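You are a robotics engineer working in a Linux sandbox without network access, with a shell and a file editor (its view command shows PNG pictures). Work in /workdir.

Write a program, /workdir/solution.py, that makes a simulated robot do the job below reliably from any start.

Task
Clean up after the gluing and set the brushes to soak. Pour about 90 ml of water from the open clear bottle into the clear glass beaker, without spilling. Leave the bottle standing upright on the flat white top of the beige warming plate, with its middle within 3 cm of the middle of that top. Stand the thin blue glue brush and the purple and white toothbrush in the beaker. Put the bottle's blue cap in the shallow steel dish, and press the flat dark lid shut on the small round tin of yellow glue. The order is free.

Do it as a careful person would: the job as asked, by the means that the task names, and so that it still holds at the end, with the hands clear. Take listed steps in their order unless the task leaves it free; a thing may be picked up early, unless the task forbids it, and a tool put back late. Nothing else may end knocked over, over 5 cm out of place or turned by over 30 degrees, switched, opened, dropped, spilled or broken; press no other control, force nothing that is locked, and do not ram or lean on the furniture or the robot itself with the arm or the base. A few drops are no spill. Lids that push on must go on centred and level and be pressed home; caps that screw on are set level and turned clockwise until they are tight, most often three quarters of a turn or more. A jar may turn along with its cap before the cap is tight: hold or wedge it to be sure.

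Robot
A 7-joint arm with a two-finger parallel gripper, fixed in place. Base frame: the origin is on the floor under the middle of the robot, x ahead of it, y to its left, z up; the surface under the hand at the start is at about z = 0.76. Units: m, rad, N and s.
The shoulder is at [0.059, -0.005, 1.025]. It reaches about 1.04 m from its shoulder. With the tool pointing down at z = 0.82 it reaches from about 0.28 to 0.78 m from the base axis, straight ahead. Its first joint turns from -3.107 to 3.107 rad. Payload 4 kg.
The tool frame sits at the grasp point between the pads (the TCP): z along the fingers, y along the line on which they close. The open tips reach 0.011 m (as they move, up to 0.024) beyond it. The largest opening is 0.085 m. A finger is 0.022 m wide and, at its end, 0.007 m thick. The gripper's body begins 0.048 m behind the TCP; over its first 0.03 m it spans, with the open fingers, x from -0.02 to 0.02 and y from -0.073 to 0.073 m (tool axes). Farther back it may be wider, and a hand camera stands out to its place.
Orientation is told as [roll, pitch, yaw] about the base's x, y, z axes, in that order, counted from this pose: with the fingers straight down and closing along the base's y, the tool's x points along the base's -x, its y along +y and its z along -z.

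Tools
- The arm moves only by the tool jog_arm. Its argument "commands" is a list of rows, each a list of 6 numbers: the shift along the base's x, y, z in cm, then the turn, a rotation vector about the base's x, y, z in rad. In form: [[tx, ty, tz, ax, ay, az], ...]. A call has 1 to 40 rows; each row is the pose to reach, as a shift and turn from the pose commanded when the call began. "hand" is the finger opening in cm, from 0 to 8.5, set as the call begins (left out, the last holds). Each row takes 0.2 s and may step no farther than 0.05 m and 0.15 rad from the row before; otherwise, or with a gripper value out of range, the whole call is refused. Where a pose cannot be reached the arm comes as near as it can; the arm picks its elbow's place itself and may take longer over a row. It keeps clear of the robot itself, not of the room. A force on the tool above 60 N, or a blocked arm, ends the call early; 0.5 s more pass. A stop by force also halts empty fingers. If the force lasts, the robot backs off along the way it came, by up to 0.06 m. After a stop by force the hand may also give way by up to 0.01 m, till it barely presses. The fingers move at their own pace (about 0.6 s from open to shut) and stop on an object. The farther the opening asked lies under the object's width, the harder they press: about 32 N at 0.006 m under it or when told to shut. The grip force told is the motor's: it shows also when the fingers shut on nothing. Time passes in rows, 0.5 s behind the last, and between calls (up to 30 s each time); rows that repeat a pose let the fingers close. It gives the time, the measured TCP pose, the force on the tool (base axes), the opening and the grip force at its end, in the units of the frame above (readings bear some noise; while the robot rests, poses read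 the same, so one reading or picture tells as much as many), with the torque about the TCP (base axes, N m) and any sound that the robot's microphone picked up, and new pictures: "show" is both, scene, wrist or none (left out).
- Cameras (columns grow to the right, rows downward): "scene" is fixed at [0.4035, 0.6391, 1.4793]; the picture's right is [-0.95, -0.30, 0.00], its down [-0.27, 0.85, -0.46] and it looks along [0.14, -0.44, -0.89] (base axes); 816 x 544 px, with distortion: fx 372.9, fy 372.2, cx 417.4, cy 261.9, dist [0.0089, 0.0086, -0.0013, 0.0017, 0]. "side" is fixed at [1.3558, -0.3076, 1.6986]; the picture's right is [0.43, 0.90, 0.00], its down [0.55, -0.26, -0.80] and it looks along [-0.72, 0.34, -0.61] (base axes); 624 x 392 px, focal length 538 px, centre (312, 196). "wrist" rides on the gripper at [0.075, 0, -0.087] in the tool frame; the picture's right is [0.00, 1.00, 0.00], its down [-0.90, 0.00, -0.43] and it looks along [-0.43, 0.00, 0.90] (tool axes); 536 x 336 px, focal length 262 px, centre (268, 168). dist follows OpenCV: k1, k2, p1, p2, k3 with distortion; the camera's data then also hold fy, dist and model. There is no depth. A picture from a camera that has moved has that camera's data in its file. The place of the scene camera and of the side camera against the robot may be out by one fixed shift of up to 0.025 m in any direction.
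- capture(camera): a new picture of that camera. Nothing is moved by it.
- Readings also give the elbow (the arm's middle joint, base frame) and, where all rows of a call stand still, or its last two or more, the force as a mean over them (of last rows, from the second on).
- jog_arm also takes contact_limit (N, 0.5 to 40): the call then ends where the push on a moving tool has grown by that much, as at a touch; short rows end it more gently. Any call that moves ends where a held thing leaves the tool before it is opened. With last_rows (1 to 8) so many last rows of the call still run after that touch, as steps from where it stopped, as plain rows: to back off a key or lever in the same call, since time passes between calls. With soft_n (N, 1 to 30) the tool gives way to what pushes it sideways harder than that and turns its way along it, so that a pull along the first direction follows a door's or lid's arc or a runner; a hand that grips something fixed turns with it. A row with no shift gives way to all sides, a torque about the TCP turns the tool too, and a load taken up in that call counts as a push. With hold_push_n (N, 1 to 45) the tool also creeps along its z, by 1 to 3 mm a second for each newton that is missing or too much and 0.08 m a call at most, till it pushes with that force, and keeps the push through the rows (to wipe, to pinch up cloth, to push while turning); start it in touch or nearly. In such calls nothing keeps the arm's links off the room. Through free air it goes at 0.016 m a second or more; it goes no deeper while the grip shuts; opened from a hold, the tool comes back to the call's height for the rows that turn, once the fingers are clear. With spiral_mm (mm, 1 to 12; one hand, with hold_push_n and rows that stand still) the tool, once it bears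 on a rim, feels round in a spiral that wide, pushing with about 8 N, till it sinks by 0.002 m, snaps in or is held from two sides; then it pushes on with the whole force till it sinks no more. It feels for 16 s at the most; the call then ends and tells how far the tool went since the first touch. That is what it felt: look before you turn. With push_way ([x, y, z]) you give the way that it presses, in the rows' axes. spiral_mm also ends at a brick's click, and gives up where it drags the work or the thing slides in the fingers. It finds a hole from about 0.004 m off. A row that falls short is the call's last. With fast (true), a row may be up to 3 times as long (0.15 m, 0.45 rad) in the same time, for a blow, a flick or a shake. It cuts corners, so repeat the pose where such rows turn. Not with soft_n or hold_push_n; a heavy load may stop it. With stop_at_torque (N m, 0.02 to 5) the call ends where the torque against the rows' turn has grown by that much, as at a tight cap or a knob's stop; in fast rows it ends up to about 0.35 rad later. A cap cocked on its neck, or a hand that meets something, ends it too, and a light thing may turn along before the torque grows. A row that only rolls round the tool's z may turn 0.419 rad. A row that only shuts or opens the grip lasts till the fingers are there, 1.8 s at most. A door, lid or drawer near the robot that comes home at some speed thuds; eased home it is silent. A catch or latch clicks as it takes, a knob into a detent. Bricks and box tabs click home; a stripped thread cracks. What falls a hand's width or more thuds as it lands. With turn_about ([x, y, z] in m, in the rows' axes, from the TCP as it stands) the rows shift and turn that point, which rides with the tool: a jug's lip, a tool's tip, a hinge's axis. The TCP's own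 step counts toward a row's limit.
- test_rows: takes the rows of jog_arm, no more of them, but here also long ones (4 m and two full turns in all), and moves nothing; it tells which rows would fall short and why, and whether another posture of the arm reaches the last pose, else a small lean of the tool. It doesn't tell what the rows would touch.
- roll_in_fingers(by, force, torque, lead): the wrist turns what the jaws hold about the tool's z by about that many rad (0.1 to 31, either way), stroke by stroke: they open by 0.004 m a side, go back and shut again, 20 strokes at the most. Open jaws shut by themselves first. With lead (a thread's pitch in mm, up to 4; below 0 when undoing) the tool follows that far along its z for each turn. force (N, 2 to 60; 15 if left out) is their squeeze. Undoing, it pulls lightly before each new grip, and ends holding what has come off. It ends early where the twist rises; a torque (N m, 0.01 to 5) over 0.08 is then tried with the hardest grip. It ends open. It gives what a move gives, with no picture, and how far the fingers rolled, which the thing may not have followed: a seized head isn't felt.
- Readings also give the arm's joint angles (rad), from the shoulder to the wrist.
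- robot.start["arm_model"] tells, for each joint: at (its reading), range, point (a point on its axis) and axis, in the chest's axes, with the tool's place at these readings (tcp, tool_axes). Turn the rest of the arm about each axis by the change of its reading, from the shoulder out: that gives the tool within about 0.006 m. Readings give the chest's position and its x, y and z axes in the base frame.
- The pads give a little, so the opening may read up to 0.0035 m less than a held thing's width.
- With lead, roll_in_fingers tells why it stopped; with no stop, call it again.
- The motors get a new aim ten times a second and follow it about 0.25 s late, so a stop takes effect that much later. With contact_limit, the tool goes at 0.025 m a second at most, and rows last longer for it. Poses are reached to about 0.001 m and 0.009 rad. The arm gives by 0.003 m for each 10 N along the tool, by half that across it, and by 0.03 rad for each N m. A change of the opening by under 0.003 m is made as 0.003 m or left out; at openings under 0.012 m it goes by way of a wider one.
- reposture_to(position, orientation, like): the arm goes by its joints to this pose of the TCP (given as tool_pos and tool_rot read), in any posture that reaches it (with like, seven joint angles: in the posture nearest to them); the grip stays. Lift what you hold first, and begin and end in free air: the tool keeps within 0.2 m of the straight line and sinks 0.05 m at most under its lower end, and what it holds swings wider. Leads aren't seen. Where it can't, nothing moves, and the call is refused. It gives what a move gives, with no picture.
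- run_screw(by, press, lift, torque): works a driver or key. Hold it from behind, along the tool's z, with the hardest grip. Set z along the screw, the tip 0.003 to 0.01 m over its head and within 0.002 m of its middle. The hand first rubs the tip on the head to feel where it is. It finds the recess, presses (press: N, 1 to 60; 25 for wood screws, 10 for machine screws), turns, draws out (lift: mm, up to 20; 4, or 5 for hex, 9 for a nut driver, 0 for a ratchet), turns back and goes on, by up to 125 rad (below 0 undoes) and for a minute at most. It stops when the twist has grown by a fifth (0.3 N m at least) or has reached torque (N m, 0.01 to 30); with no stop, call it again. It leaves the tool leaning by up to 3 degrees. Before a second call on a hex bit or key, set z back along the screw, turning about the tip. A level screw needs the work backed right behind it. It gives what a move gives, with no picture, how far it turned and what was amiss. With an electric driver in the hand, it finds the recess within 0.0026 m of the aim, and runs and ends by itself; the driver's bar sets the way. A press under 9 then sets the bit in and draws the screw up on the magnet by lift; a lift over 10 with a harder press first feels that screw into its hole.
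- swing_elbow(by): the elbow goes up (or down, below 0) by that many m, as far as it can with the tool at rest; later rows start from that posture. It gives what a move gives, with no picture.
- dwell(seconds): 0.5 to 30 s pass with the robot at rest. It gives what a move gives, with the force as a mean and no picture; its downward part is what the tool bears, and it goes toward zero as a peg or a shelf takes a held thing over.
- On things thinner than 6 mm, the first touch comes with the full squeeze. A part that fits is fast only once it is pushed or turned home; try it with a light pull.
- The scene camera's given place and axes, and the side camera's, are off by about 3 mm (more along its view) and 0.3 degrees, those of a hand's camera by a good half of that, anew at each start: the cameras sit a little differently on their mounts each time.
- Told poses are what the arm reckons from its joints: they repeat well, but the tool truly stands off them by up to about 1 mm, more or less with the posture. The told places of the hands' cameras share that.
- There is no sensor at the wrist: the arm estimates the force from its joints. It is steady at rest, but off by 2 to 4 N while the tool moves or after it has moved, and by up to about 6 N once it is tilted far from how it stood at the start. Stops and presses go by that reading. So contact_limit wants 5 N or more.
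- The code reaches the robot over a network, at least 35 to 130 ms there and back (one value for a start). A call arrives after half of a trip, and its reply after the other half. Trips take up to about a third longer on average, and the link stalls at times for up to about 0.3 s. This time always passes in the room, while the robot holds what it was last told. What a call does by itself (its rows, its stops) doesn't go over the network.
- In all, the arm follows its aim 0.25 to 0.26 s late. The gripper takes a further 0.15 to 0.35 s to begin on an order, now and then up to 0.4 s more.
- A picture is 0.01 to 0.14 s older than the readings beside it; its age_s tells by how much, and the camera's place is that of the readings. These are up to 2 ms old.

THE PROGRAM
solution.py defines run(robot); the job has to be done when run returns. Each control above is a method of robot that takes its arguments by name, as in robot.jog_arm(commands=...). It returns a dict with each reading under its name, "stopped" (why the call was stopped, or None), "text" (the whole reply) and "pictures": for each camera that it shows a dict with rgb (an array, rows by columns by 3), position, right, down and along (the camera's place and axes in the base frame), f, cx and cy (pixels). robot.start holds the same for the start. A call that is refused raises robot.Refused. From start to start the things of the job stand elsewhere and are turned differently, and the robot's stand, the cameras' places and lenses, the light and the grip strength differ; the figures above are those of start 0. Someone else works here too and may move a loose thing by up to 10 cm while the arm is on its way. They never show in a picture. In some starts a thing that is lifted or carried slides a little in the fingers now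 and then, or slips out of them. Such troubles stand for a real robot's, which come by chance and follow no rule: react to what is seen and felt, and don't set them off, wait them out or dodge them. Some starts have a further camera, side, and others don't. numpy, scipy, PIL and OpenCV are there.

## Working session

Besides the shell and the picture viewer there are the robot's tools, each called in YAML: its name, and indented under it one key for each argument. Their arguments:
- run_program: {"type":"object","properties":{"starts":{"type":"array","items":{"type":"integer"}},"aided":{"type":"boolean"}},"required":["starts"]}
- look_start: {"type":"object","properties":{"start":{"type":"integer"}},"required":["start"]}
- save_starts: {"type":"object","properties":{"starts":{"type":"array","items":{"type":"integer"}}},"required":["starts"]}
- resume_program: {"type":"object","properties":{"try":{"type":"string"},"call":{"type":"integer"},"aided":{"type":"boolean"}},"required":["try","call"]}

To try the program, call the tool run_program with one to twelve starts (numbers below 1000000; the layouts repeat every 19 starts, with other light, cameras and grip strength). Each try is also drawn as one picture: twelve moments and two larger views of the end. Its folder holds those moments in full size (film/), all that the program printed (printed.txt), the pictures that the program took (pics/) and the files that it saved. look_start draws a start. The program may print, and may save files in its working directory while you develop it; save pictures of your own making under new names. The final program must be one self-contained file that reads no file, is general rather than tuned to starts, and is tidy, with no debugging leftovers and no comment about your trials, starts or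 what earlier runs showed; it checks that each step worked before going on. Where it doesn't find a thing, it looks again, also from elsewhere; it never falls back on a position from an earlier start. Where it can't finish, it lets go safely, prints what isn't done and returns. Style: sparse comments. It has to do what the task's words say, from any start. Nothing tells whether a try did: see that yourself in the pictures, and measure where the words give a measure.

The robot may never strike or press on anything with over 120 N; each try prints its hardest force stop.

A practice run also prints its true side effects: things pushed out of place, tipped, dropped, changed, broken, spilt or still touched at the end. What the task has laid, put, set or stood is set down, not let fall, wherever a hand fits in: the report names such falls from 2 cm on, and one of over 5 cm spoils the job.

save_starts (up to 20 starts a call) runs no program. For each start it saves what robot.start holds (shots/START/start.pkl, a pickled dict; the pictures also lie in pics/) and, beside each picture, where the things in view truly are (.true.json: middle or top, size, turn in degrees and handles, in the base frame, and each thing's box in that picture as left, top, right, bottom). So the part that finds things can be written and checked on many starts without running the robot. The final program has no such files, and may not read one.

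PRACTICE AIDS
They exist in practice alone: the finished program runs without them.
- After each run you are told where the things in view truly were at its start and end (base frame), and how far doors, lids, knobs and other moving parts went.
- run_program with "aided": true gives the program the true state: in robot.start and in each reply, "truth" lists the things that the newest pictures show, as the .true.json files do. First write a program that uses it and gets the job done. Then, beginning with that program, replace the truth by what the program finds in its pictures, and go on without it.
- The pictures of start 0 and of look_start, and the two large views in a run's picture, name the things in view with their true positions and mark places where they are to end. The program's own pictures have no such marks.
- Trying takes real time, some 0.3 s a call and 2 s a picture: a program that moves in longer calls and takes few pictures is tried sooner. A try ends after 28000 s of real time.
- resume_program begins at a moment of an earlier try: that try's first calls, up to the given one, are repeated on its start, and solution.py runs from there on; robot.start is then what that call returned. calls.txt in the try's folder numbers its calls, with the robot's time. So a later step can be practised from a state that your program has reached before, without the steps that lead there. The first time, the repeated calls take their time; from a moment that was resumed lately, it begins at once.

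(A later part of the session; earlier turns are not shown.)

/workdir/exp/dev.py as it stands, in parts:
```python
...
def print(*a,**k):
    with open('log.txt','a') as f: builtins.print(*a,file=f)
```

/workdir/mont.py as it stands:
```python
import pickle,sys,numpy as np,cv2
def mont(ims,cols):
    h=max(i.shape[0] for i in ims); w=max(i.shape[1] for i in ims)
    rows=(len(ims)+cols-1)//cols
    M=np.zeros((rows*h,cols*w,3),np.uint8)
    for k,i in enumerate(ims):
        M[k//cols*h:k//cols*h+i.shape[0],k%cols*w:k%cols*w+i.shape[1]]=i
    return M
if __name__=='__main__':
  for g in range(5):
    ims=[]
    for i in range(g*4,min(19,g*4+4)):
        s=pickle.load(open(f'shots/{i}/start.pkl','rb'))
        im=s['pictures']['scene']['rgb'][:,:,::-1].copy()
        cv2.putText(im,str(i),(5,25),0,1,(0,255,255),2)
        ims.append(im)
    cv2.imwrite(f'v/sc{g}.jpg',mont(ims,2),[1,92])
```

```bash
cd /workdir && ls && wc -l src/* exp/* && cat src/a_head.py
```

```text
__pycache__
build.sh
exp
mont.py
pics
runs
shots
show.py
solution.py
src
start0
t1.py
t2.py
t3.py
v
zoom.py
  103 src/a_head.py
  119 src/b_kin.py
   99 src/base0.py
   83 src/c_arm.py
   38 exp/dev.py
   24 exp/e1.py
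   22 exp/e2.py
   45 exp/e3.py
   10 exp/e4.py
   12 exp/e5.py
  555 total
"""Pour the rinse water, park the bottle, soak the brushes, put the cap away and shut the glue tin."""
import cv2
import numpy as np
from scipy import ndimage, optimize, signal
from scipy.spatial.transform import Rotation

TABLE = 0.76
UP = np.array([0.0, 0.0, 1.0])
TOOL_DOWN = np.diag([-1.0, 1.0, -1.0])
CAMERA_AT = np.array([0.075, 0.0, -0.087])
CAMERA_TILT = 0.4456


class Failed(Exception):
    """A step did not work."""


# ---------------------------------------------------------------- geometry

def turn(vector):
    vector = np.asarray(vector, float)
    return Rotation.from_rotvec(vector.reshape(-1, 3)).as_matrix().reshape(vector.shape[:-1] + (3, 3))


def turn_of(matrix):
    return Rotation.from_matrix(matrix.reshape(-1, 3, 3)).as_rotvec().reshape(matrix.shape[:-1])


def about_z(angle):
    return turn(np.multiply.outer(angle, UP))


def about_y(angle):
    return turn(np.multiply.outer(angle, [0.0, 1.0, 0.0]))


def heading(angle):
    return np.stack([np.cos(angle), np.sin(angle), np.zeros_like(angle, float)], -1)


def bearing(vector):
    return np.arctan2(vector[..., 1], vector[..., 0])


def wrap(angle):
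    return (angle + np.pi) % (2 * np.pi) - np.pi


def norm(vector):
    return np.linalg.norm(vector, axis=-1)


def unit(vector):
    return vector / np.maximum(norm(vector), 1e-12)[..., None]


def apply(matrix, vector):
    return (matrix @ np.asarray(vector, float)[..., None])[..., 0]


def flipped(matrix):
    return np.swapaxes(matrix, -1, -2)


def at_height(xy, height):
    return np.array([xy[0], xy[1], TABLE + height])


def hand_frame(head, lean):
    """Tool axes with the camera on the side of `head` and the fingers leaning that way."""
    return about_z(head) @ about_y(-np.asarray(lean, float)) @ np.diag([1.0, -1.0, -1.0])


def grid(*axes):
    return [a.ravel() for a in np.meshgrid(*axes, indexing="ij")]


def between(a, b, count):
    """Poses on the straight way from a to b, without a itself."""
    spin = turn_of(b[1] @ flipped(a[1]))
    return [(a[0] + (b[0] - a[0]) * s, turn(spin * s) @ a[1]) for s in np.arange(1, count + 1) / count]


def line(a, b, step=0.04, angle=0.12):
    spin = norm(turn_of(b[1] @ flipped(a[1])))
    return between(a, b, max(1, int(np.ceil(max(np.max(norm(b[0] - a[0])) / step, np.max(spin) / angle)))))


def route(poses, step=0.04, angle=0.12):
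    return [poses[0]] + [p for a, b in zip(poses, poses[1:]) for p in line(a, b, step, angle)]


def raised(pose, by):
    return pose[0] + np.multiply.outer(by, UP), pose[1]


def backed(pose, by):
    return pose[0] - by * pose[1][..., 2], pose[1]


def pick_out(poses, index):
    return [(p[index] if p.ndim > 1 else p, r[index] if r.ndim > 2 else r) for p, r in poses]
```

```bash
cd /workdir && cat src/b_kin.py src/c_arm.py
```

```text
# ---------------------------------------------------------------- arm model

class Kinematics:
    """Works on many postures at once."""

    def __init__(self, start):
        model, chest = start["arm_model"], np.array(start["chest position"])
        self.at, self.limits = np.array(model["at"]), np.array(model["range"])
        self.points, self.axes = np.array(model["point"]) + chest, unit(np.array(model["axis"], float))
        self.tcp, self.frame = np.array(model["tcp"]) + chest, np.array(model["tool_axes"]).T
        self.skew = np.array([np.cross(np.eye(3), a) for a in self.axes])
        self.shoulder = np.r_[self.points[0, :2], self.points[1, 2]]
        self.lengths = norm(np.diff([self.shoulder, self.points[3], self.points[5], self.tcp], axis=0))

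    def forward(self, q):
        sine, versine = np.sin(q - self.at)[..., None, None], 1 - np.cos(q - self.at)[..., None, None]
        turns = np.eye(3) + sine * self.skew + versine * (self.skew @ self.skew)
        frame, shift = np.broadcast_to(np.eye(3), (len(q), 3, 3)), np.zeros((len(q), 3))
        points, axes = np.empty((len(q), 7, 3)), np.empty((len(q), 7, 3))
        for j in range(7):
            points[:, j], axes[:, j] = frame @ self.points[j] + shift, frame @ self.axes[j]
            frame = frame @ turns[:, j]
            shift = points[:, j] - frame @ self.points[j]
        return frame @ self.tcp + shift, frame @ self.frame, points, axes

    def track(self, q, pose, rounds=3):
        """Least joint motion to the pose, as the arm's own controller makes it."""
        for n in range(rounds + 1):
            tcp, frame, points, axes = self.forward(q)
            spin = 0.5 * np.cross(flipped(frame), flipped(np.broadcast_to(pose[1], frame.shape))).sum(1)
            error = np.concatenate([pose[0] - tcp, 0.3 * spin], -1)
            if n == rounds:
                return q, norm(error), points
            jacobian = np.concatenate([np.cross(axes, tcp[:, None] - points), 0.3 * axes], -1)
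            step = apply(jacobian, np.linalg.solve(flipped(jacobian) @ jacobian + 2e-5 * np.eye(6), error[..., None])[..., 0])
            q = q + step * np.minimum(1, 0.5 / np.maximum(np.abs(step).max(1), 1e-9))[:, None]

    def posture(self, pose, swivel):
        """Joint angles for the pose with the elbow swung out of the upright plane by `swivel`."""
        upper, fore, hand = self.lengths
        reach = pose[0] - hand * pose[1][..., 2] - self.shoulder
        reach = np.broadcast_to(reach, (len(swivel), 3))
        way, length = unit(reach), np.clip(norm(reach), 0.15, upper + fore - 1e-3)
        along = (upper ** 2 - fore ** 2 + length ** 2) / (2 * length)
        out = apply(turn(way * swivel[:, None]), unit(UP - way * way[:, 2:]))
        elbow = way * along[:, None] + out * np.sqrt(upper ** 2 - along ** 2)[:, None]
        side = np.where(np.cos(bearing(elbow) - bearing(reach)) < 0, -1, 1)
        q1, q2 = bearing(elbow * side[:, None]), side * np.arccos(elbow[:, 2] / upper)
        frame = about_z(q1) @ about_y(q2)
        forearm = apply(flipped(frame), unit(reach - elbow))
        q3, q4 = -bearing(forearm), np.arccos(forearm[:, 2])
        rest = flipped(frame @ about_z(-q3) @ about_y(q4)) @ pose[1] @ about_z(np.pi)
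        q5, q6 = -bearing(rest[..., 2]), np.arccos(np.clip(rest[:, 2, 2], -1, 1))
        q7 = -np.arctan2(rest[:, 2, 1], -rest[:, 2, 0])
        return self.track(np.stack([q1, q2, q3, q4, q5, q6, q7], -1), pose, 4)[0]

    def slack(self, q):
        return np.minimum(q - self.limits[:, 0], self.limits[:, 1] - q).min(-1)


def tip_reach(gap):
    """How far the finger tips stand beyond the TCP."""
    return np.sqrt(0.057 ** 2 - (gap / 2 - 0.005) ** 2) - 0.0325


def hand_balls(gap):
    """Balls (x, y, z, radius in the tool frame) that cover the hand."""
    tip, half = tip_reach(gap), gap / 2
    balls = [(0, 0, z, 0.046) for z in (-0.115, -0.15, -0.19, -0.23, -0.27)]
    balls += [(0, 0, -0.075, 0.028), (0.055, 0, -0.11, 0.018), (0, 0, -0.31, 0.062)]
    for s in (-1, 1):
        balls += [(x, s * (half + 0.004), tip - z, 0.006) for x in (-0.006, 0.006) for z in (0.006, 0.016, 0.027)]
        balls += [(0, s * (half + 0.014), tip - 0.044, 0.018), (0, s * (half / 2 + 0.033), tip / 2 - 0.061, 0.021),
                  (0, s * (half / 4 + 0.043), -0.076, 0.022), (0, s * 0.028, -0.08, 0.028),
                  (0.079, s * 0.011, -0.091, 0.022), (-0.044, s * 0.011, -0.091, 0.023),
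                  (0.06, s * 0.031, -0.14, 0.023), (0.06, s * 0.01, -0.14, 0.023)]
    return np.array(balls)


class Room:
    """What stands on the bench, as upright rounded boxes."""

    def __init__(self):
        self.solids = {}

    def add(self, name, xy, top, radius=0.0, half=(0.0, 0.0), angle=0.0):
        self.solids[name] = (xy[0], xy[1], TABLE + top, radius, half[0], half[1], angle)

    def remove(self, name):
        self.solids.pop(name, None)

    def clearance(self, centres, radii, skip=()):
        least = np.full(centres.shape[:-2], 1.0)
        for name, (x, y, top, radius, a, b, angle) in self.solids.items():
            if name in skip:
                continue
            dx, dy = centres[..., 0] - x, centres[..., 1] - y
            u = np.abs(dx * np.cos(angle) + dy * np.sin(angle)) - a
            v = np.abs(dy * np.cos(angle) - dx * np.sin(angle)) - b
            flat = np.hypot(np.maximum(u, 0), np.maximum(v, 0)) + np.minimum(np.maximum(u, v), 0) - radius
            high = centres[..., 2] - top
            gap = np.hypot(np.maximum(flat, 0), np.maximum(high, 0)) + np.minimum(np.maximum(flat, high), 0)
            least = np.minimum(least, (gap - radii).min(-1))
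        return least

    def hand_clearance(self, pose, balls, skip=()):
        centres = pose[0][..., None, :] + balls[:, :3] @ flipped(pose[1])
        big = balls[:, 3] > 0.01
        floor = (centres[..., big, 2] - balls[big, 3]).min(-1) - TABLE + 0.01
        return np.minimum(self.clearance(centres, balls[:, 3], skip), floor)

    def arm_clearance(self, points):
        s = np.linspace(0, 1, 6)[:, None]
        upper = points[:, 1, None] * (1 - s[2:]) + points[:, 3, None] * s[2:]
        fore = points[:, 3, None] * (1 - s[1:]) + points[:, 5, None] * s[1:]
        centres = np.concatenate([upper, fore], 1)
        return np.minimum(self.clearance(centres, 0.06), centres[..., 2].min(1) - 0.06 - TABLE - 0.1)


# ---------------------------------------------------------------- pictures

class View:
    def __init__(self, picture):
        self.rgb = np.ascontiguousarray(picture["rgb"]).astype(np.float32)
        self.position = np.array(picture["position"], float)
        self.axes = np.array([picture["right"], picture["down"], picture["along"]], float)
        self.focal = np.array([picture["f"], picture.get("fy", picture["f"])])
        self.centre = np.array([picture["cx"], picture["cy"]]) - 0.5
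        self.dist = picture.get("dist")

    def pixels(self, points):
        local = (points - self.position) @ self.axes.T
        xy = local[..., :2] / np.maximum(local[..., 2:], 1e-3)
        if self.dist is not None:
            k1, k2, p1, p2, k3 = self.dist
            x, y = np.clip(xy[..., 0], -2, 2), np.clip(xy[..., 1], -2, 2)
            r = x * x + y * y
            gain = 1 + r * (k1 + r * (k2 + r * k3))
            xy = np.stack([x * gain + 2 * p1 * x * y + p2 * (r + 2 * x * x),
                           y * gain + 2 * p2 * x * y + p1 * (r + 2 * y * y)], -1)
        return xy * self.focal + self.centre


# ---------------------------------------------------------------- moving

class Arm:
    def __init__(self, robot):
        self.robot, self.last = robot, robot.start
        self.kin = Kinematics(robot.start)
        self.room = Room()
        self.pose = self.measured()

    def measured(self):
        frame = Rotation.from_euler("xyz", self.last["tool_rot"]).as_matrix() @ TOOL_DOWN
        return np.array(self.last["tool_pos"], float), frame

    @property
    def joints(self):
        return np.array(self.last["joint angles"], float)

    @property
    def gap(self):
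        return self.last["finger_gap"]

    def follow(self, poses, **options):
        """Returns False if the arm stopped or fell short."""
        for i in range(0, len(poses), 40):
            part = poses[i:i + 40]
            rows = [np.r_[100 * (p - self.pose[0]), turn_of(r @ self.pose[1].T)].tolist() for p, r in part]
            self.last = self.robot.jog_arm(commands=rows, **options)
            if self.last["stopped"] or "out of reach" in self.last["text"]:
                self.pose = self.measured()
                return False
            self.pose = part[-1]
        return True

    def go(self, *poses, step=0.04, angle=0.12, **options):
        path = route([self.pose, *poses], step, angle)[1:]
        return self.follow(path + path[-1:], **options)

    def grip(self, gap, rows=5):
        self.follow([self.pose] * rows, hand=100 * float(np.clip(gap, 0, 0.085)))

    def reposture(self, pose, q):
        rot = Rotation.from_matrix(pose[1] @ TOOL_DOWN).as_euler("xyz")
        self.last = self.robot.reposture_to(position=pose[0].tolist(), orientation=rot.tolist(), like=q.tolist())
        self.pose = self.measured()

    def rehearse(self, q, path, balls=None, skip=()):
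        """Follows the path in thought. Returns end postures, least joint slack and least clearance."""
        slack, clear = np.full(len(q), 1.0), np.full(len(q), 1.0)
        for pose in path:
            before = q
            q, error, points = self.kin.track(q, pose, 2)
            lost = (error > 0.002) | (np.abs(q - before).max(1) > 0.6)
            slack = np.minimum(slack, np.where(lost, -1, self.kin.slack(q)))
            clear = np.minimum(clear, self.room.arm_clearance(points))
            if balls is not None:
                clear = np.minimum(clear, self.room.hand_clearance(pose, balls, skip))
        return q, slack, clear
```

```bash
cd /workdir && cat exp/dev.py exp/e5.py exp/e3.py; cat show.py zoom.py build.sh
```

```text
import pickle, time
LOG=[]
def truth(r):
    return {x['name']:x for x in r['truth']}
def snap(a,tag='',cam='wrist',**kw):
    r=a.robot.capture(camera=cam); pic=r['pictures'][cam]
    LOG.append(dict(tag=tag,cam=cam,pic=pic,pose=a.measured(),gap=a.gap,truth=r.get('truth'),**kw))
    return pic
def save(name='log.pkl'): pickle.dump(LOG,open(name,'wb'))
def brief(r):
    return ' | '.join(l for l in r['text'].split('\n') if not l.startswith(('chest','elbow','joint','tool_','stops so')))
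def tb(T,n):
    return [x for x in T if x['name']==n][0] if any(x['name']==n for x in T) else None
def true_room(a,T):
    P=T['warming plate'].get('top',T['warming plate'].get('centre'))
    r=a.room
    r.add('plate',P,0.074,0,(0.07,0.11)); r.add('uv',(P[0],P[1]-0.25),0.06,0,(0.07,0.11))
    r.add('board',(P[0]-0.32,P[1]-0.1),0.17,0,(0.02,0.39))
    for dy in (0.23,0.03,-0.17): r.add(f'plug{dy}',(P[0]-0.279,P[1]+dy),0.126,0,(0.022,0.02))
    r.add('pot',(P[0]+0.058,P[1]+0.318),0.098,0.04); r.add('disp',(P[0]+0.063,P[1]+0.51),0.092,0,(0.029,0.029))
    r.add('charger',(P[0],P[1]+0.2),0.028,0,(0.075,0.048)); r.add('spray',(P[0]+0.27,P[1]-0.2),0.26,0.06)
    for n,k,rad,h in [('rinse bottle','bottle',.035,.136),('lab beaker','beaker',.038,.095),('screw dish','dish',.05,.028),('cap','cap',.024,.026),('tin of ultraviolet glue','tin',.03,.02)]:
        if n in T: r.add(k,T[n]['centre'],h,rad)
def model_start(robot,n):
    if 'arm_model' not in robot.start: robot.start['arm_model']=MODEL
def look_pose(target,dist,head,dep,under):
    R=hand_frame(head+np.pi,-(np.pi/2-dep-CAMERA_TILT)) if under else hand_frame(head,np.pi/2-dep+CAMERA_TILT)
    al=R@np.array([-0.431,0,0.9024])
    return np.array(target)-al*dist-R@CAMERA_AT,R
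def try_look(a,pose,tag,skip=()):
    hb=hand_balls(a.gap)
    sws=np.array([-.9,-.6,-.3,0,.3,.6,.9]); up=(pose[0]*[1,1,0]+[0,0,max(1.08,pose[0][2])],pose[1]); q=a.kin.posture(up,sws)
    _,s,c=a.rehearse(q,route([up,pose]),hb,skip); j=np.argmax(np.minimum(np.minimum(s,10*c),0.2)-0.02*abs(sws))
    if s[j]<0.05 or c[j]<0.012: print('skip',tag,s[j],c[j]); return
    a.reposture(up,q[j]); a.go(up,pose); snap(a,tag); a.go(up)
import builtins
def print(*a,**k):
    with open('log.txt','a') as f: builtins.print(*a,file=f)
def run(robot):
    a=Arm(robot); t0=time.time()
    S=[(0.40,z,0.3) for z in (72,50,28,5,-20,-48)]+[(0.58,z,0.4456) for z in (-42,-15,8,28,48,65)]+[(0.75,z,0.4456) for z in (40,20,0,-25)]
    for n,(r,az,lean) in enumerate(S):
        az=np.radians(az); R=hand_frame(az,lean)
        pose=(r*heading(az)+[0,0,1.19]-R@CAMERA_AT,R)
        q=a.kin.posture(pose,np.array([0.]))[0]
        a.reposture(pose,q)
        print(n,a.last['t'],(a.joints-q).round(2),(a.pose[0]-pose[0]).round(4))
        snap(a,f'{n}')
    print(time.time()-t0,a.last['t'],a.joints)
    save()
def run(robot):
    a=Arm(robot); T=truth(robot.start); true_room(a,T)
    b=np.array(T['rinse bottle']['centre']); k=np.array(T['lab beaker']['centre']); P=np.array(a.room.solids['plate'][:3])
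    H,LEAN=0.068,0.96
    head,pour,sw=grid(np.arange(0,6.28,0.26),np.arange(-1.5,1.6,0.3),np.array([-.6,-.3,0,.3,.6])); pour=head+pour
    g=(np.broadcast_to(at_height(b,H),(len(head),3)),hand_frame(head,LEAN))
    def tilted(t,pour=pour):
        R=about_z(pour)@about_y(t)
        lip=at_height(k,0.095+np.interp(np.degrees(t),[0,35,50,65,75,85],[0.17,0.145,0.08,0.035,0.022,0.018]))-0.01*heading(pour)
        return lip+apply(R,[-0.02,0,H-0.136]),R@hand_frame(0.,LEAN)
    top=raised(backed(g,0.05),0.2)
    q0=a.kin.posture(top,sw); hb=hand_balls(0.085)
    q,s1,c1=a.rehearse(q0,route([top,backed(g,0.05),g,raised(g,0.19)]),hb,('bottle',))
    q,s2,c2=a.rehearse(q,route([raised(g,0.19)]+[tilted(t) for t in np.arange(0,1.85,0.15)]),hb,('bottle',))
    score=np.minimum(np.minimum(s1,s2),0.4)+10*np.minimum(np.minimum(c1,c2),0.03)-0.05*abs(sw)-0.05*abs(pour-head)
    i=np.argmax(score); print(head[i],pour[i],sw[i],s1[i],s2[i],c1[i],c2[i],(np.minimum(s1,s2)>0.1).sum())
    top,g=pick_out([top,g],i)
    def sn(tag,cam='wrist'):
        snap(a,tag,cam); t=tb(LOG[-1]['truth'],'rinse bottle'); print(tag,a.gap,t and (t['centre'],t['tilt']))
    a.reposture(top,q0[i]); a.go(top,backed(g,0.05)); sn('pre')
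    a.go(g,step=0.015)
    a.grip(0.0,6); sn('grip')
    a.go(raised(g,0.19),step=0.02); sn('lift')
    a.go(tilted(0.,pour[i]),step=0.025,angle=0.08); sn('over')
    a.go(*[tilted(t,pour[i]) for t in np.arange(0.05,1.11,0.05)]); sn('63')
    for d in range(68,96,2):
        a.go(tilted(np.radians(d),pour[i])); 
        rs=[robot.dwell(seconds=0.5) for n in range(4)]
        print(d,[r['mean force'][2] for r in rs],set(k_ for r in rs+[a.last] for k_ in r)-set(robot.start),[brief(r) for r in rs+[a.last] if 'sound' in r['text']][:1])
        sn(str(d))
    a.go(*[tilted(t,pour[i]) for t in np.arange(1.6,-0.01,-0.1)]); sn('back')
    u=heading(pour[i])
    a.go((a.pose[0]-0.1*u,a.pose[1])); a.go(raised(a.pose,-0.08)); sn('level')
    a.go(raised(a.pose,0.1))
    pl=(P+[0,0,H],g[1]); a.go(raised(pl,0.06)); a.go(raised(pl,0.01)); print(a.go(raised(pl,-0.01),step=0.005,contact_limit=6),brief(a.last),a.pose[0]); sn('set')
    a.grip(0.085); a.go(backed(a.pose,0.06)); sn('left'); a.go(raised(a.pose,0.12))
    for hd,dep,dist in [(0.8,1.57,0.2),(0.8,1.1,0.2),(2.2,0.9,0.2),(2.2,0.65,0.2)]:
        R=hand_frame(hd,np.pi/2-dep+CAMERA_TILT) if dep>1 else hand_frame(hd,np.pi/2-dep+CAMERA_TILT)
        al=R@np.array([-0.431,0,0.9024]); pose=(at_height(k,0.04)-al*dist-R@CAMERA_AT,R)
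        print('clear',a.room.hand_clearance(pose,hb))
        if a.room.hand_clearance(pose,hb)<0.012: continue
        sws=np.array([-.6,-.3,0,.3,.6]); up=(pose[0]*[1,1,0]+[0,0,1.08],R); q=a.kin.posture(up,sws); _,s,c=a.rehearse(q,route([up,pose]),hb); j=np.argmax(np.minimum(s,10*c))
        if s[j]<0.05 or c[j]<0.01: continue
        a.reposture(up,q[j]); a.go(up,pose); sn('beaker'); a.go(up)
    save()
import pickle,sys,cv2,numpy as np
from mont import mont
L=pickle.load(open(sys.argv[1],'rb'))
idx=eval(sys.argv[2]) if len(sys.argv)>2 else range(len(L))
cols=int(sys.argv[3]) if len(sys.argv)>3 else 3
sc=float(sys.argv[4]) if len(sys.argv)>4 else 1
ims=[]
for i in idx:
    if i>=len(L): break
    im=L[i]['pic']['rgb'][:,:,::-1].copy()
    im=cv2.resize(im,None,fx=sc,fy=sc,interpolation=cv2.INTER_CUBIC)
    cv2.putText(im,f"{i} {L[i]['tag']}",(5,20),0,0.6,(0,255,255),1)
    ims.append(im)
cv2.imwrite('v/s.jpg',mont(ims,cols),[1,93])
import pickle,sys,cv2,numpy as np
from mont import mont
L=pickle.load(open(sys.argv[1],'rb')); idx=eval(sys.argv[2]); cols=int(sys.argv[3]); w=int(sys.argv[4]); sc=float(sys.argv[5]); g=float(sys.argv[6]) if len(sys.argv)>6 else 2
ims=[]
for i in idx:
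    im=L[i]['pic']['rgb'][:,:,::-1].astype(float)[max(0,168-w):168+w,268-w:268+w]
    im=np.clip((im-20)*g,0,255).astype(np.uint8)
    im=cv2.resize(im,None,fx=sc,fy=sc,interpolation=cv2.INTER_CUBIC)
    cv2.putText(im,f"{i} {L[i]['tag']}",(5,20),0,0.6,(0,255,255),1); ims.append(im)
cv2.imwrite('v/s.jpg',mont(ims,cols),[1,93])
#!/bin/bash
cd /workdir; cat "$@" > solution.py; python3 -m py_compile solution.py && echo built
```

View /workdir/start0/pics/000_scene.png

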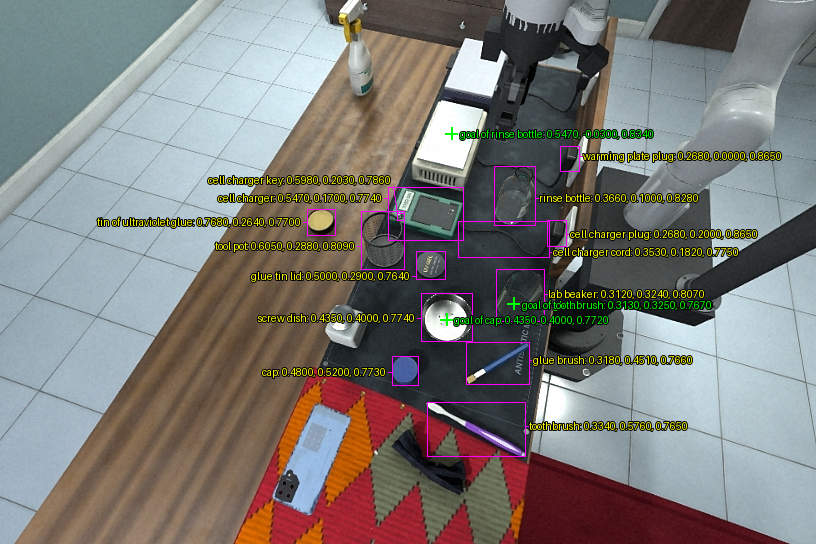

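```bash
cd /workdir && python3 show.py runs/008_start45/log.pkl "range(16)" 4 0.85; cat shots/0/*scene.true.json | head -c 3000; ls shots/0
```

```text
pics
start.pklcat: 'shots/0/*scene.true.json': No such file or directory
```

View /workdir/v/s.jpg

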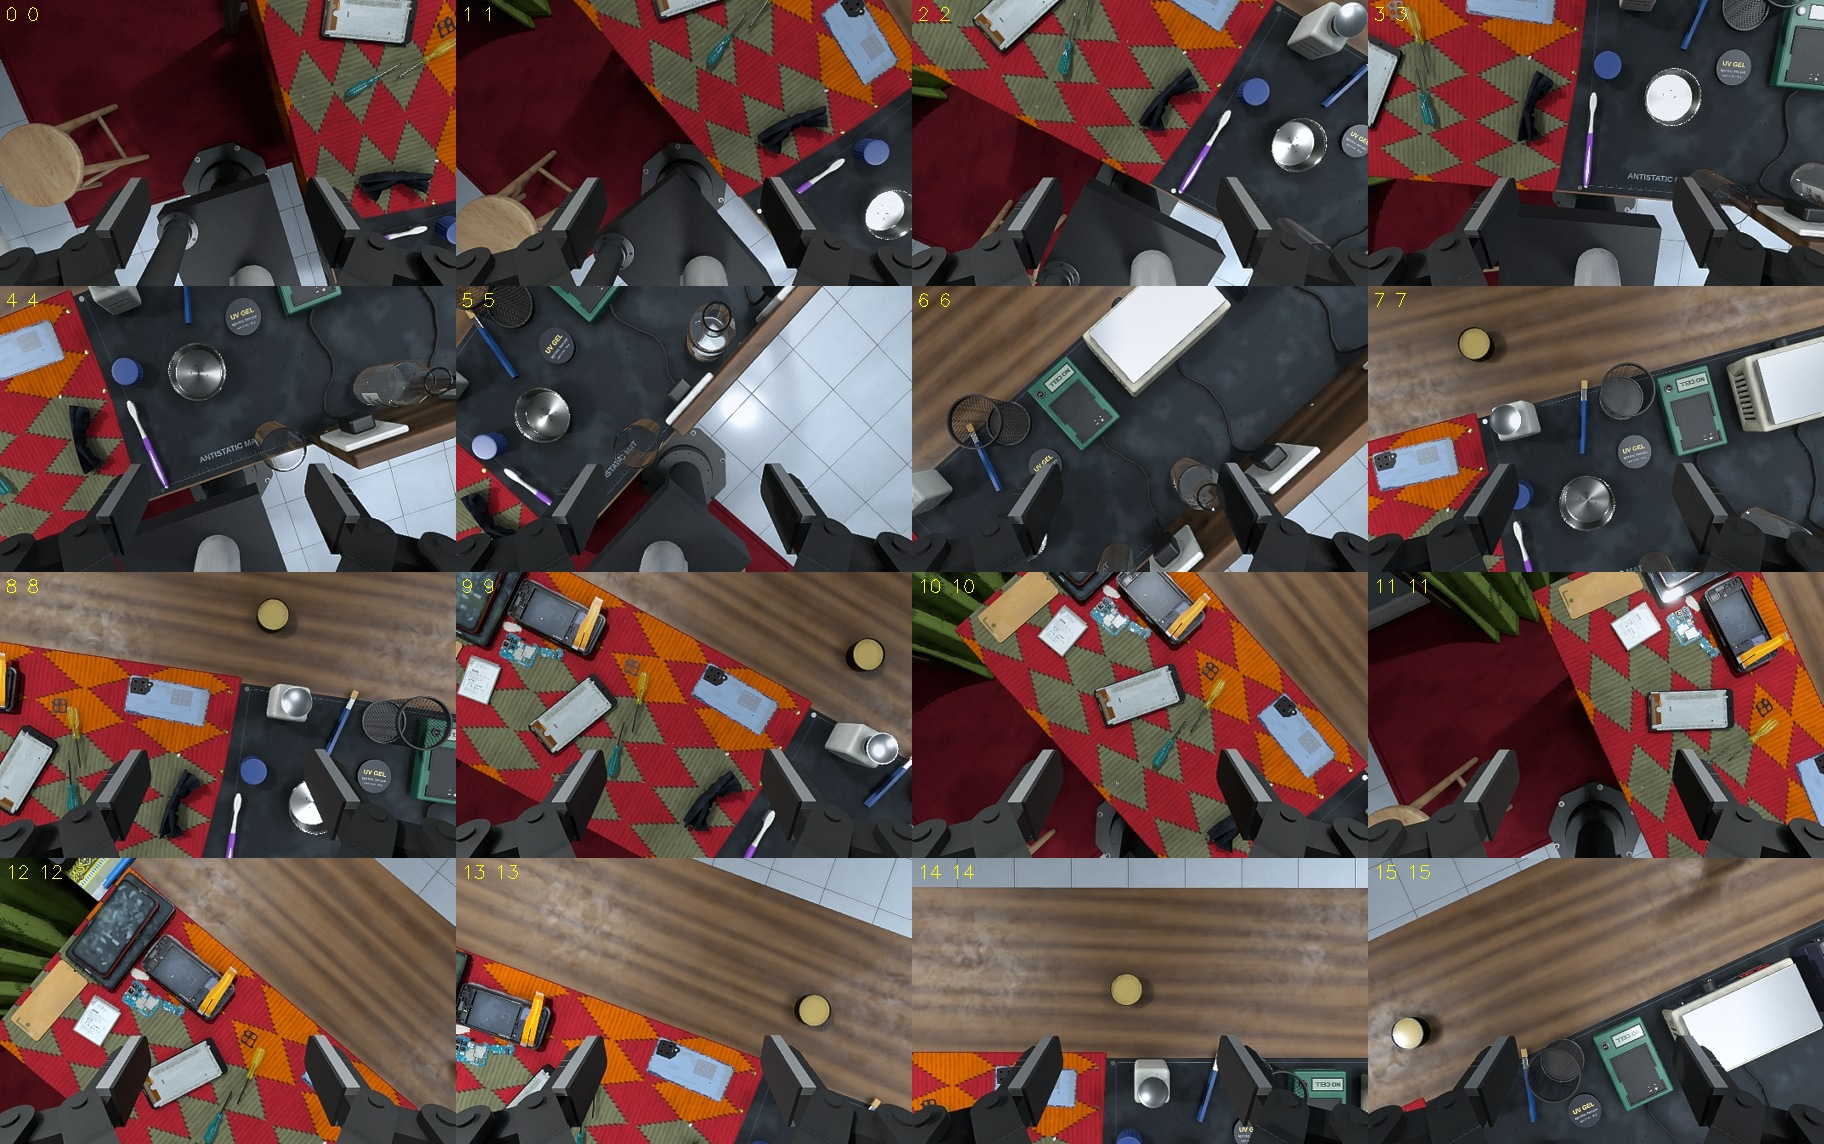

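```bash
cd /workdir && ls shots/0/pics; python3 - <<'E'
import json,glob,pickle,numpy as np,cv2
from mont import mont
ims=[]
for n in range(19):
    T={}
    for f in glob.glob(f'shots/{n}/pics/*.true.json'):
        d=json.load(open(f))
        for x in (d if isinstance(d,list) else d.get('things',d)): T[x['name']]=x
    s=pickle.load(open(f'shots/{n}/start.pkl','rb'))
    def c(k):
        if k not in T: return '   --      '
        p=T[k].get('centre',T[k].get('top')); return f'{p[0]:5.2f},{p[1]:5.2f}'
    print(n,*[k[:5]+' '+c(k) for k in ['warming plate','rinse bottle','lab beaker','cap','screw dish','glue tin lid','tin of ultraviolet glue','glue brush','toothbrush']],np.round(s['tool_pos'],2),list(s['pictures']))
    ims.append(cv2.resize(s['pictures']['scene']['rgb'][:,:,::-1],None,fx=.58,fy=.58,interpolation=cv2.INTER_AREA))
cv2.imwrite('v/s.jpg',mont(ims,4),[1,90])
print(T['glue brush'],T['toothbrush'],T['glue tin lid'],T['tin of ultraviolet glue'],T['cap'],T['screw dish'],sep='\n')
print(s['arm_model']['range'])
E
```

```text
000_scene.json
000_scene.png
000_scene.true.json
000_side.json
000_side.png
000_side.true.json
000_wrist.json
000_wrist.png
000_wrist.true.json
0 warmi  0.55,-0.03 rinse  0.37, 0.10 lab b  0.31, 0.32 cap  0.48, 0.52 screw  0.43, 0.40 glue   0.50, 0.29 tin o  0.77, 0.26 glue   0.32, 0.45 tooth  0.33, 0.58 [0.43 0.17 1.09] ['scene', 'wrist', 'side']
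1 warmi  0.65,-0.08 rinse  0.51, 0.28 lab b  0.38, 0.26 cap  0.58, 0.47 screw  0.42, 0.40 glue     --       tin o  0.86, 0.18 glue   0.63, 0.47 tooth  0.44, 0.49 [0.37 0.07 1.15] ['scene', 'wrist', 'side']
2 warmi  0.50,-0.13 rinse  0.31, 0.16 lab b  0.25, 0.30 cap  0.43, 0.42 screw  0.39, 0.30 glue   0.45, 0.19 tin o  0.72, 0.34 glue   0.56, 0.43 tooth  0.28, 0.43 [0.26 0.38 1.09] ['scene', 'wrist', 'side']
3 warmi  0.55,-0.13 rinse  0.40, 0.16 lab b  0.27, 0.29 cap  0.48, 0.42 screw  0.44, 0.31 glue     --       tin o  0.72, 0.10 glue   0.54, 0.39 tooth  0.34, 0.44 [0.19 0.32 1.16] ['scene', 'wrist', 'side']
4 warmi  0.50,-0.08 rinse  0.32, 0.05 lab b  0.27, 0.39 cap  0.43, 0.47 screw  0.33, 0.26 glue   0.45, 0.24 tin o  0.72, 0.34 glue   0.66, 0.20 tooth  0.30, 0.49 [0.35 0.14 1.17] ['scene', 'wrist', 'side']
5 warmi  0.50,-0.03 rinse  0.26, 0.29 lab b  0.25, 0.39 cap  0.43, 0.52 screw  0.39, 0.40 glue   0.45, 0.29 tin o  0.64, 0.52 glue   0.47, 0.57 tooth  0.27, 0.55 [0.32 0.19 1.18] ['scene', 'wrist', 'side']
6 warmi  0.50,-0.08 rinse  0.45, 0.37 lab b  0.22, 0.59 cap  0.43, 0.47 screw  0.34, 0.36 glue     --       tin o  0.66, 0.19 glue   0.64, 0.46 tooth  0.29, 0.48 [0.37 0.05 1.13] ['scene', 'wrist', 'side']
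7 warmi  0.55,-0.53 rinse  0.30,-0.40 lab b  0.27,-0.19 cap  0.48, 0.02 screw  0.43,-0.10 glue     --       tin o  0.77, 0.03 glue   0.59,-0.13 tooth  0.34, 0.04 [0.42 0.02 1.17] ['scene', 'wrist', 'side']
8 warmi  0.55,-0.33 rinse  0.39,-0.21 lab b  0.29, 0.12 cap  0.48, 0.22 screw  0.43, 0.10 glue   0.50,-0.01 tin o  0.81, 0.19 glue   0.59, 0.10 tooth  0.34, 0.27 [ 0.38 -0.    1.15] ['scene', 'wrist', 'side']
9 warmi  0.60,-0.28 rinse  0.33, 0.06 lab b  0.33, 0.22 cap  0.53, 0.27 screw  0.44, 0.05 glue     --       tin o  0.77,-0.01 glue   0.77, 0.25 tooth  0.39, 0.29 [0.37 0.28 1.17] ['scene', 'wrist', 'side']
10 warmi  0.55,-0.13 rinse  0.31, 0.19 lab b  0.27, 0.36 cap  0.48, 0.42 screw  0.39, 0.31 glue     --       tin o  0.76, 0.14 glue   0.58, 0.28 tooth  0.34, 0.44 [ 0.46 -0.03  1.11] ['scene', 'wrist', 'side']
11 warmi  0.50,-0.08 rinse  0.34, 0.23 lab b  0.23, 0.37 cap  0.43, 0.47 screw  0.36, 0.38 glue     --       tin o  0.72, 0.30 glue   0.63, 0.40 tooth  0.29, 0.50 [0.2  0.32 1.14] ['scene', 'wrist', 'side']
12 warmi  0.50,-0.13 rinse  0.23, 0.21 lab b  0.25, 0.34 cap  0.43, 0.42 screw  0.39, 0.30 glue   0.45, 0.19 tin o  0.66, 0.19 glue   0.55, 0.29 tooth  0.29, 0.44 [0.43 0.16 1.09] ['scene', 'wrist', 'side']
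13 warmi  0.55,-0.13 rinse  0.29, 0.21 lab b  0.29, 0.35 cap  0.48, 0.42 screw  0.44, 0.32 glue   0.50, 0.19 tin o  0.80, 0.14 glue   0.68, 0.37 tooth  0.35, 0.47 [0.39 0.24 1.16] ['scene', 'wrist', 'side']
14 warmi  0.55,-0.33 rinse  0.34,-0.00 lab b  0.27, 0.33 cap  0.48, 0.22 screw  0.35, 0.15 glue     --       tin o  0.80, 0.22 glue   0.53, 0.12 tooth  0.34, 0.24 [0.27 0.26 1.17] ['scene', 'wrist', 'side']
15 warmi  0.50,-0.03 rinse  0.33, 0.27 lab b  0.25, 0.47 cap  0.43, 0.52 screw  0.40, 0.41 glue     --       tin o  0.75, 0.44 glue   0.50, 0.45 tooth  0.29, 0.54 [0.46 0.06 1.12] ['scene', 'wrist', 'side']
16 warmi  0.50,-0.08 rinse  0.27, 0.22 lab b  0.22, 0.41 cap  0.43, 0.47 screw  0.42, 0.37 glue     --       tin o  0.77, 0.40 glue   0.72, 0.30 tooth  0.29, 0.49 [0.21 0.31 1.19] ['scene', 'wrist', 'side']
17 warmi  0.60,-0.13 rinse  0.44, 0.18 lab b  0.32, 0.50 cap  0.53, 0.42 screw  0.49, 0.31 glue   0.55, 0.19 tin o  0.76, 0.13 glue   0.58, 0.32 tooth  0.39, 0.44 [0.38 0.25 1.12] ['scene', 'wrist', 'side']
18 warmi  0.55,-0.13 rinse  0.29,-0.01 lab b  0.29, 0.25 cap  0.48, 0.42 screw  0.43, 0.30 glue     --       tin o  0.70, 0.43 glue   0.73, 0.20 tooth  0.34, 0.44 [0.19 0.33 1.17] ['scene', 'wrist', 'side']Traceback (most recent call last):
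  File "<stdin>", line 16, in <module>
KeyError: 'glue tin lid'
```

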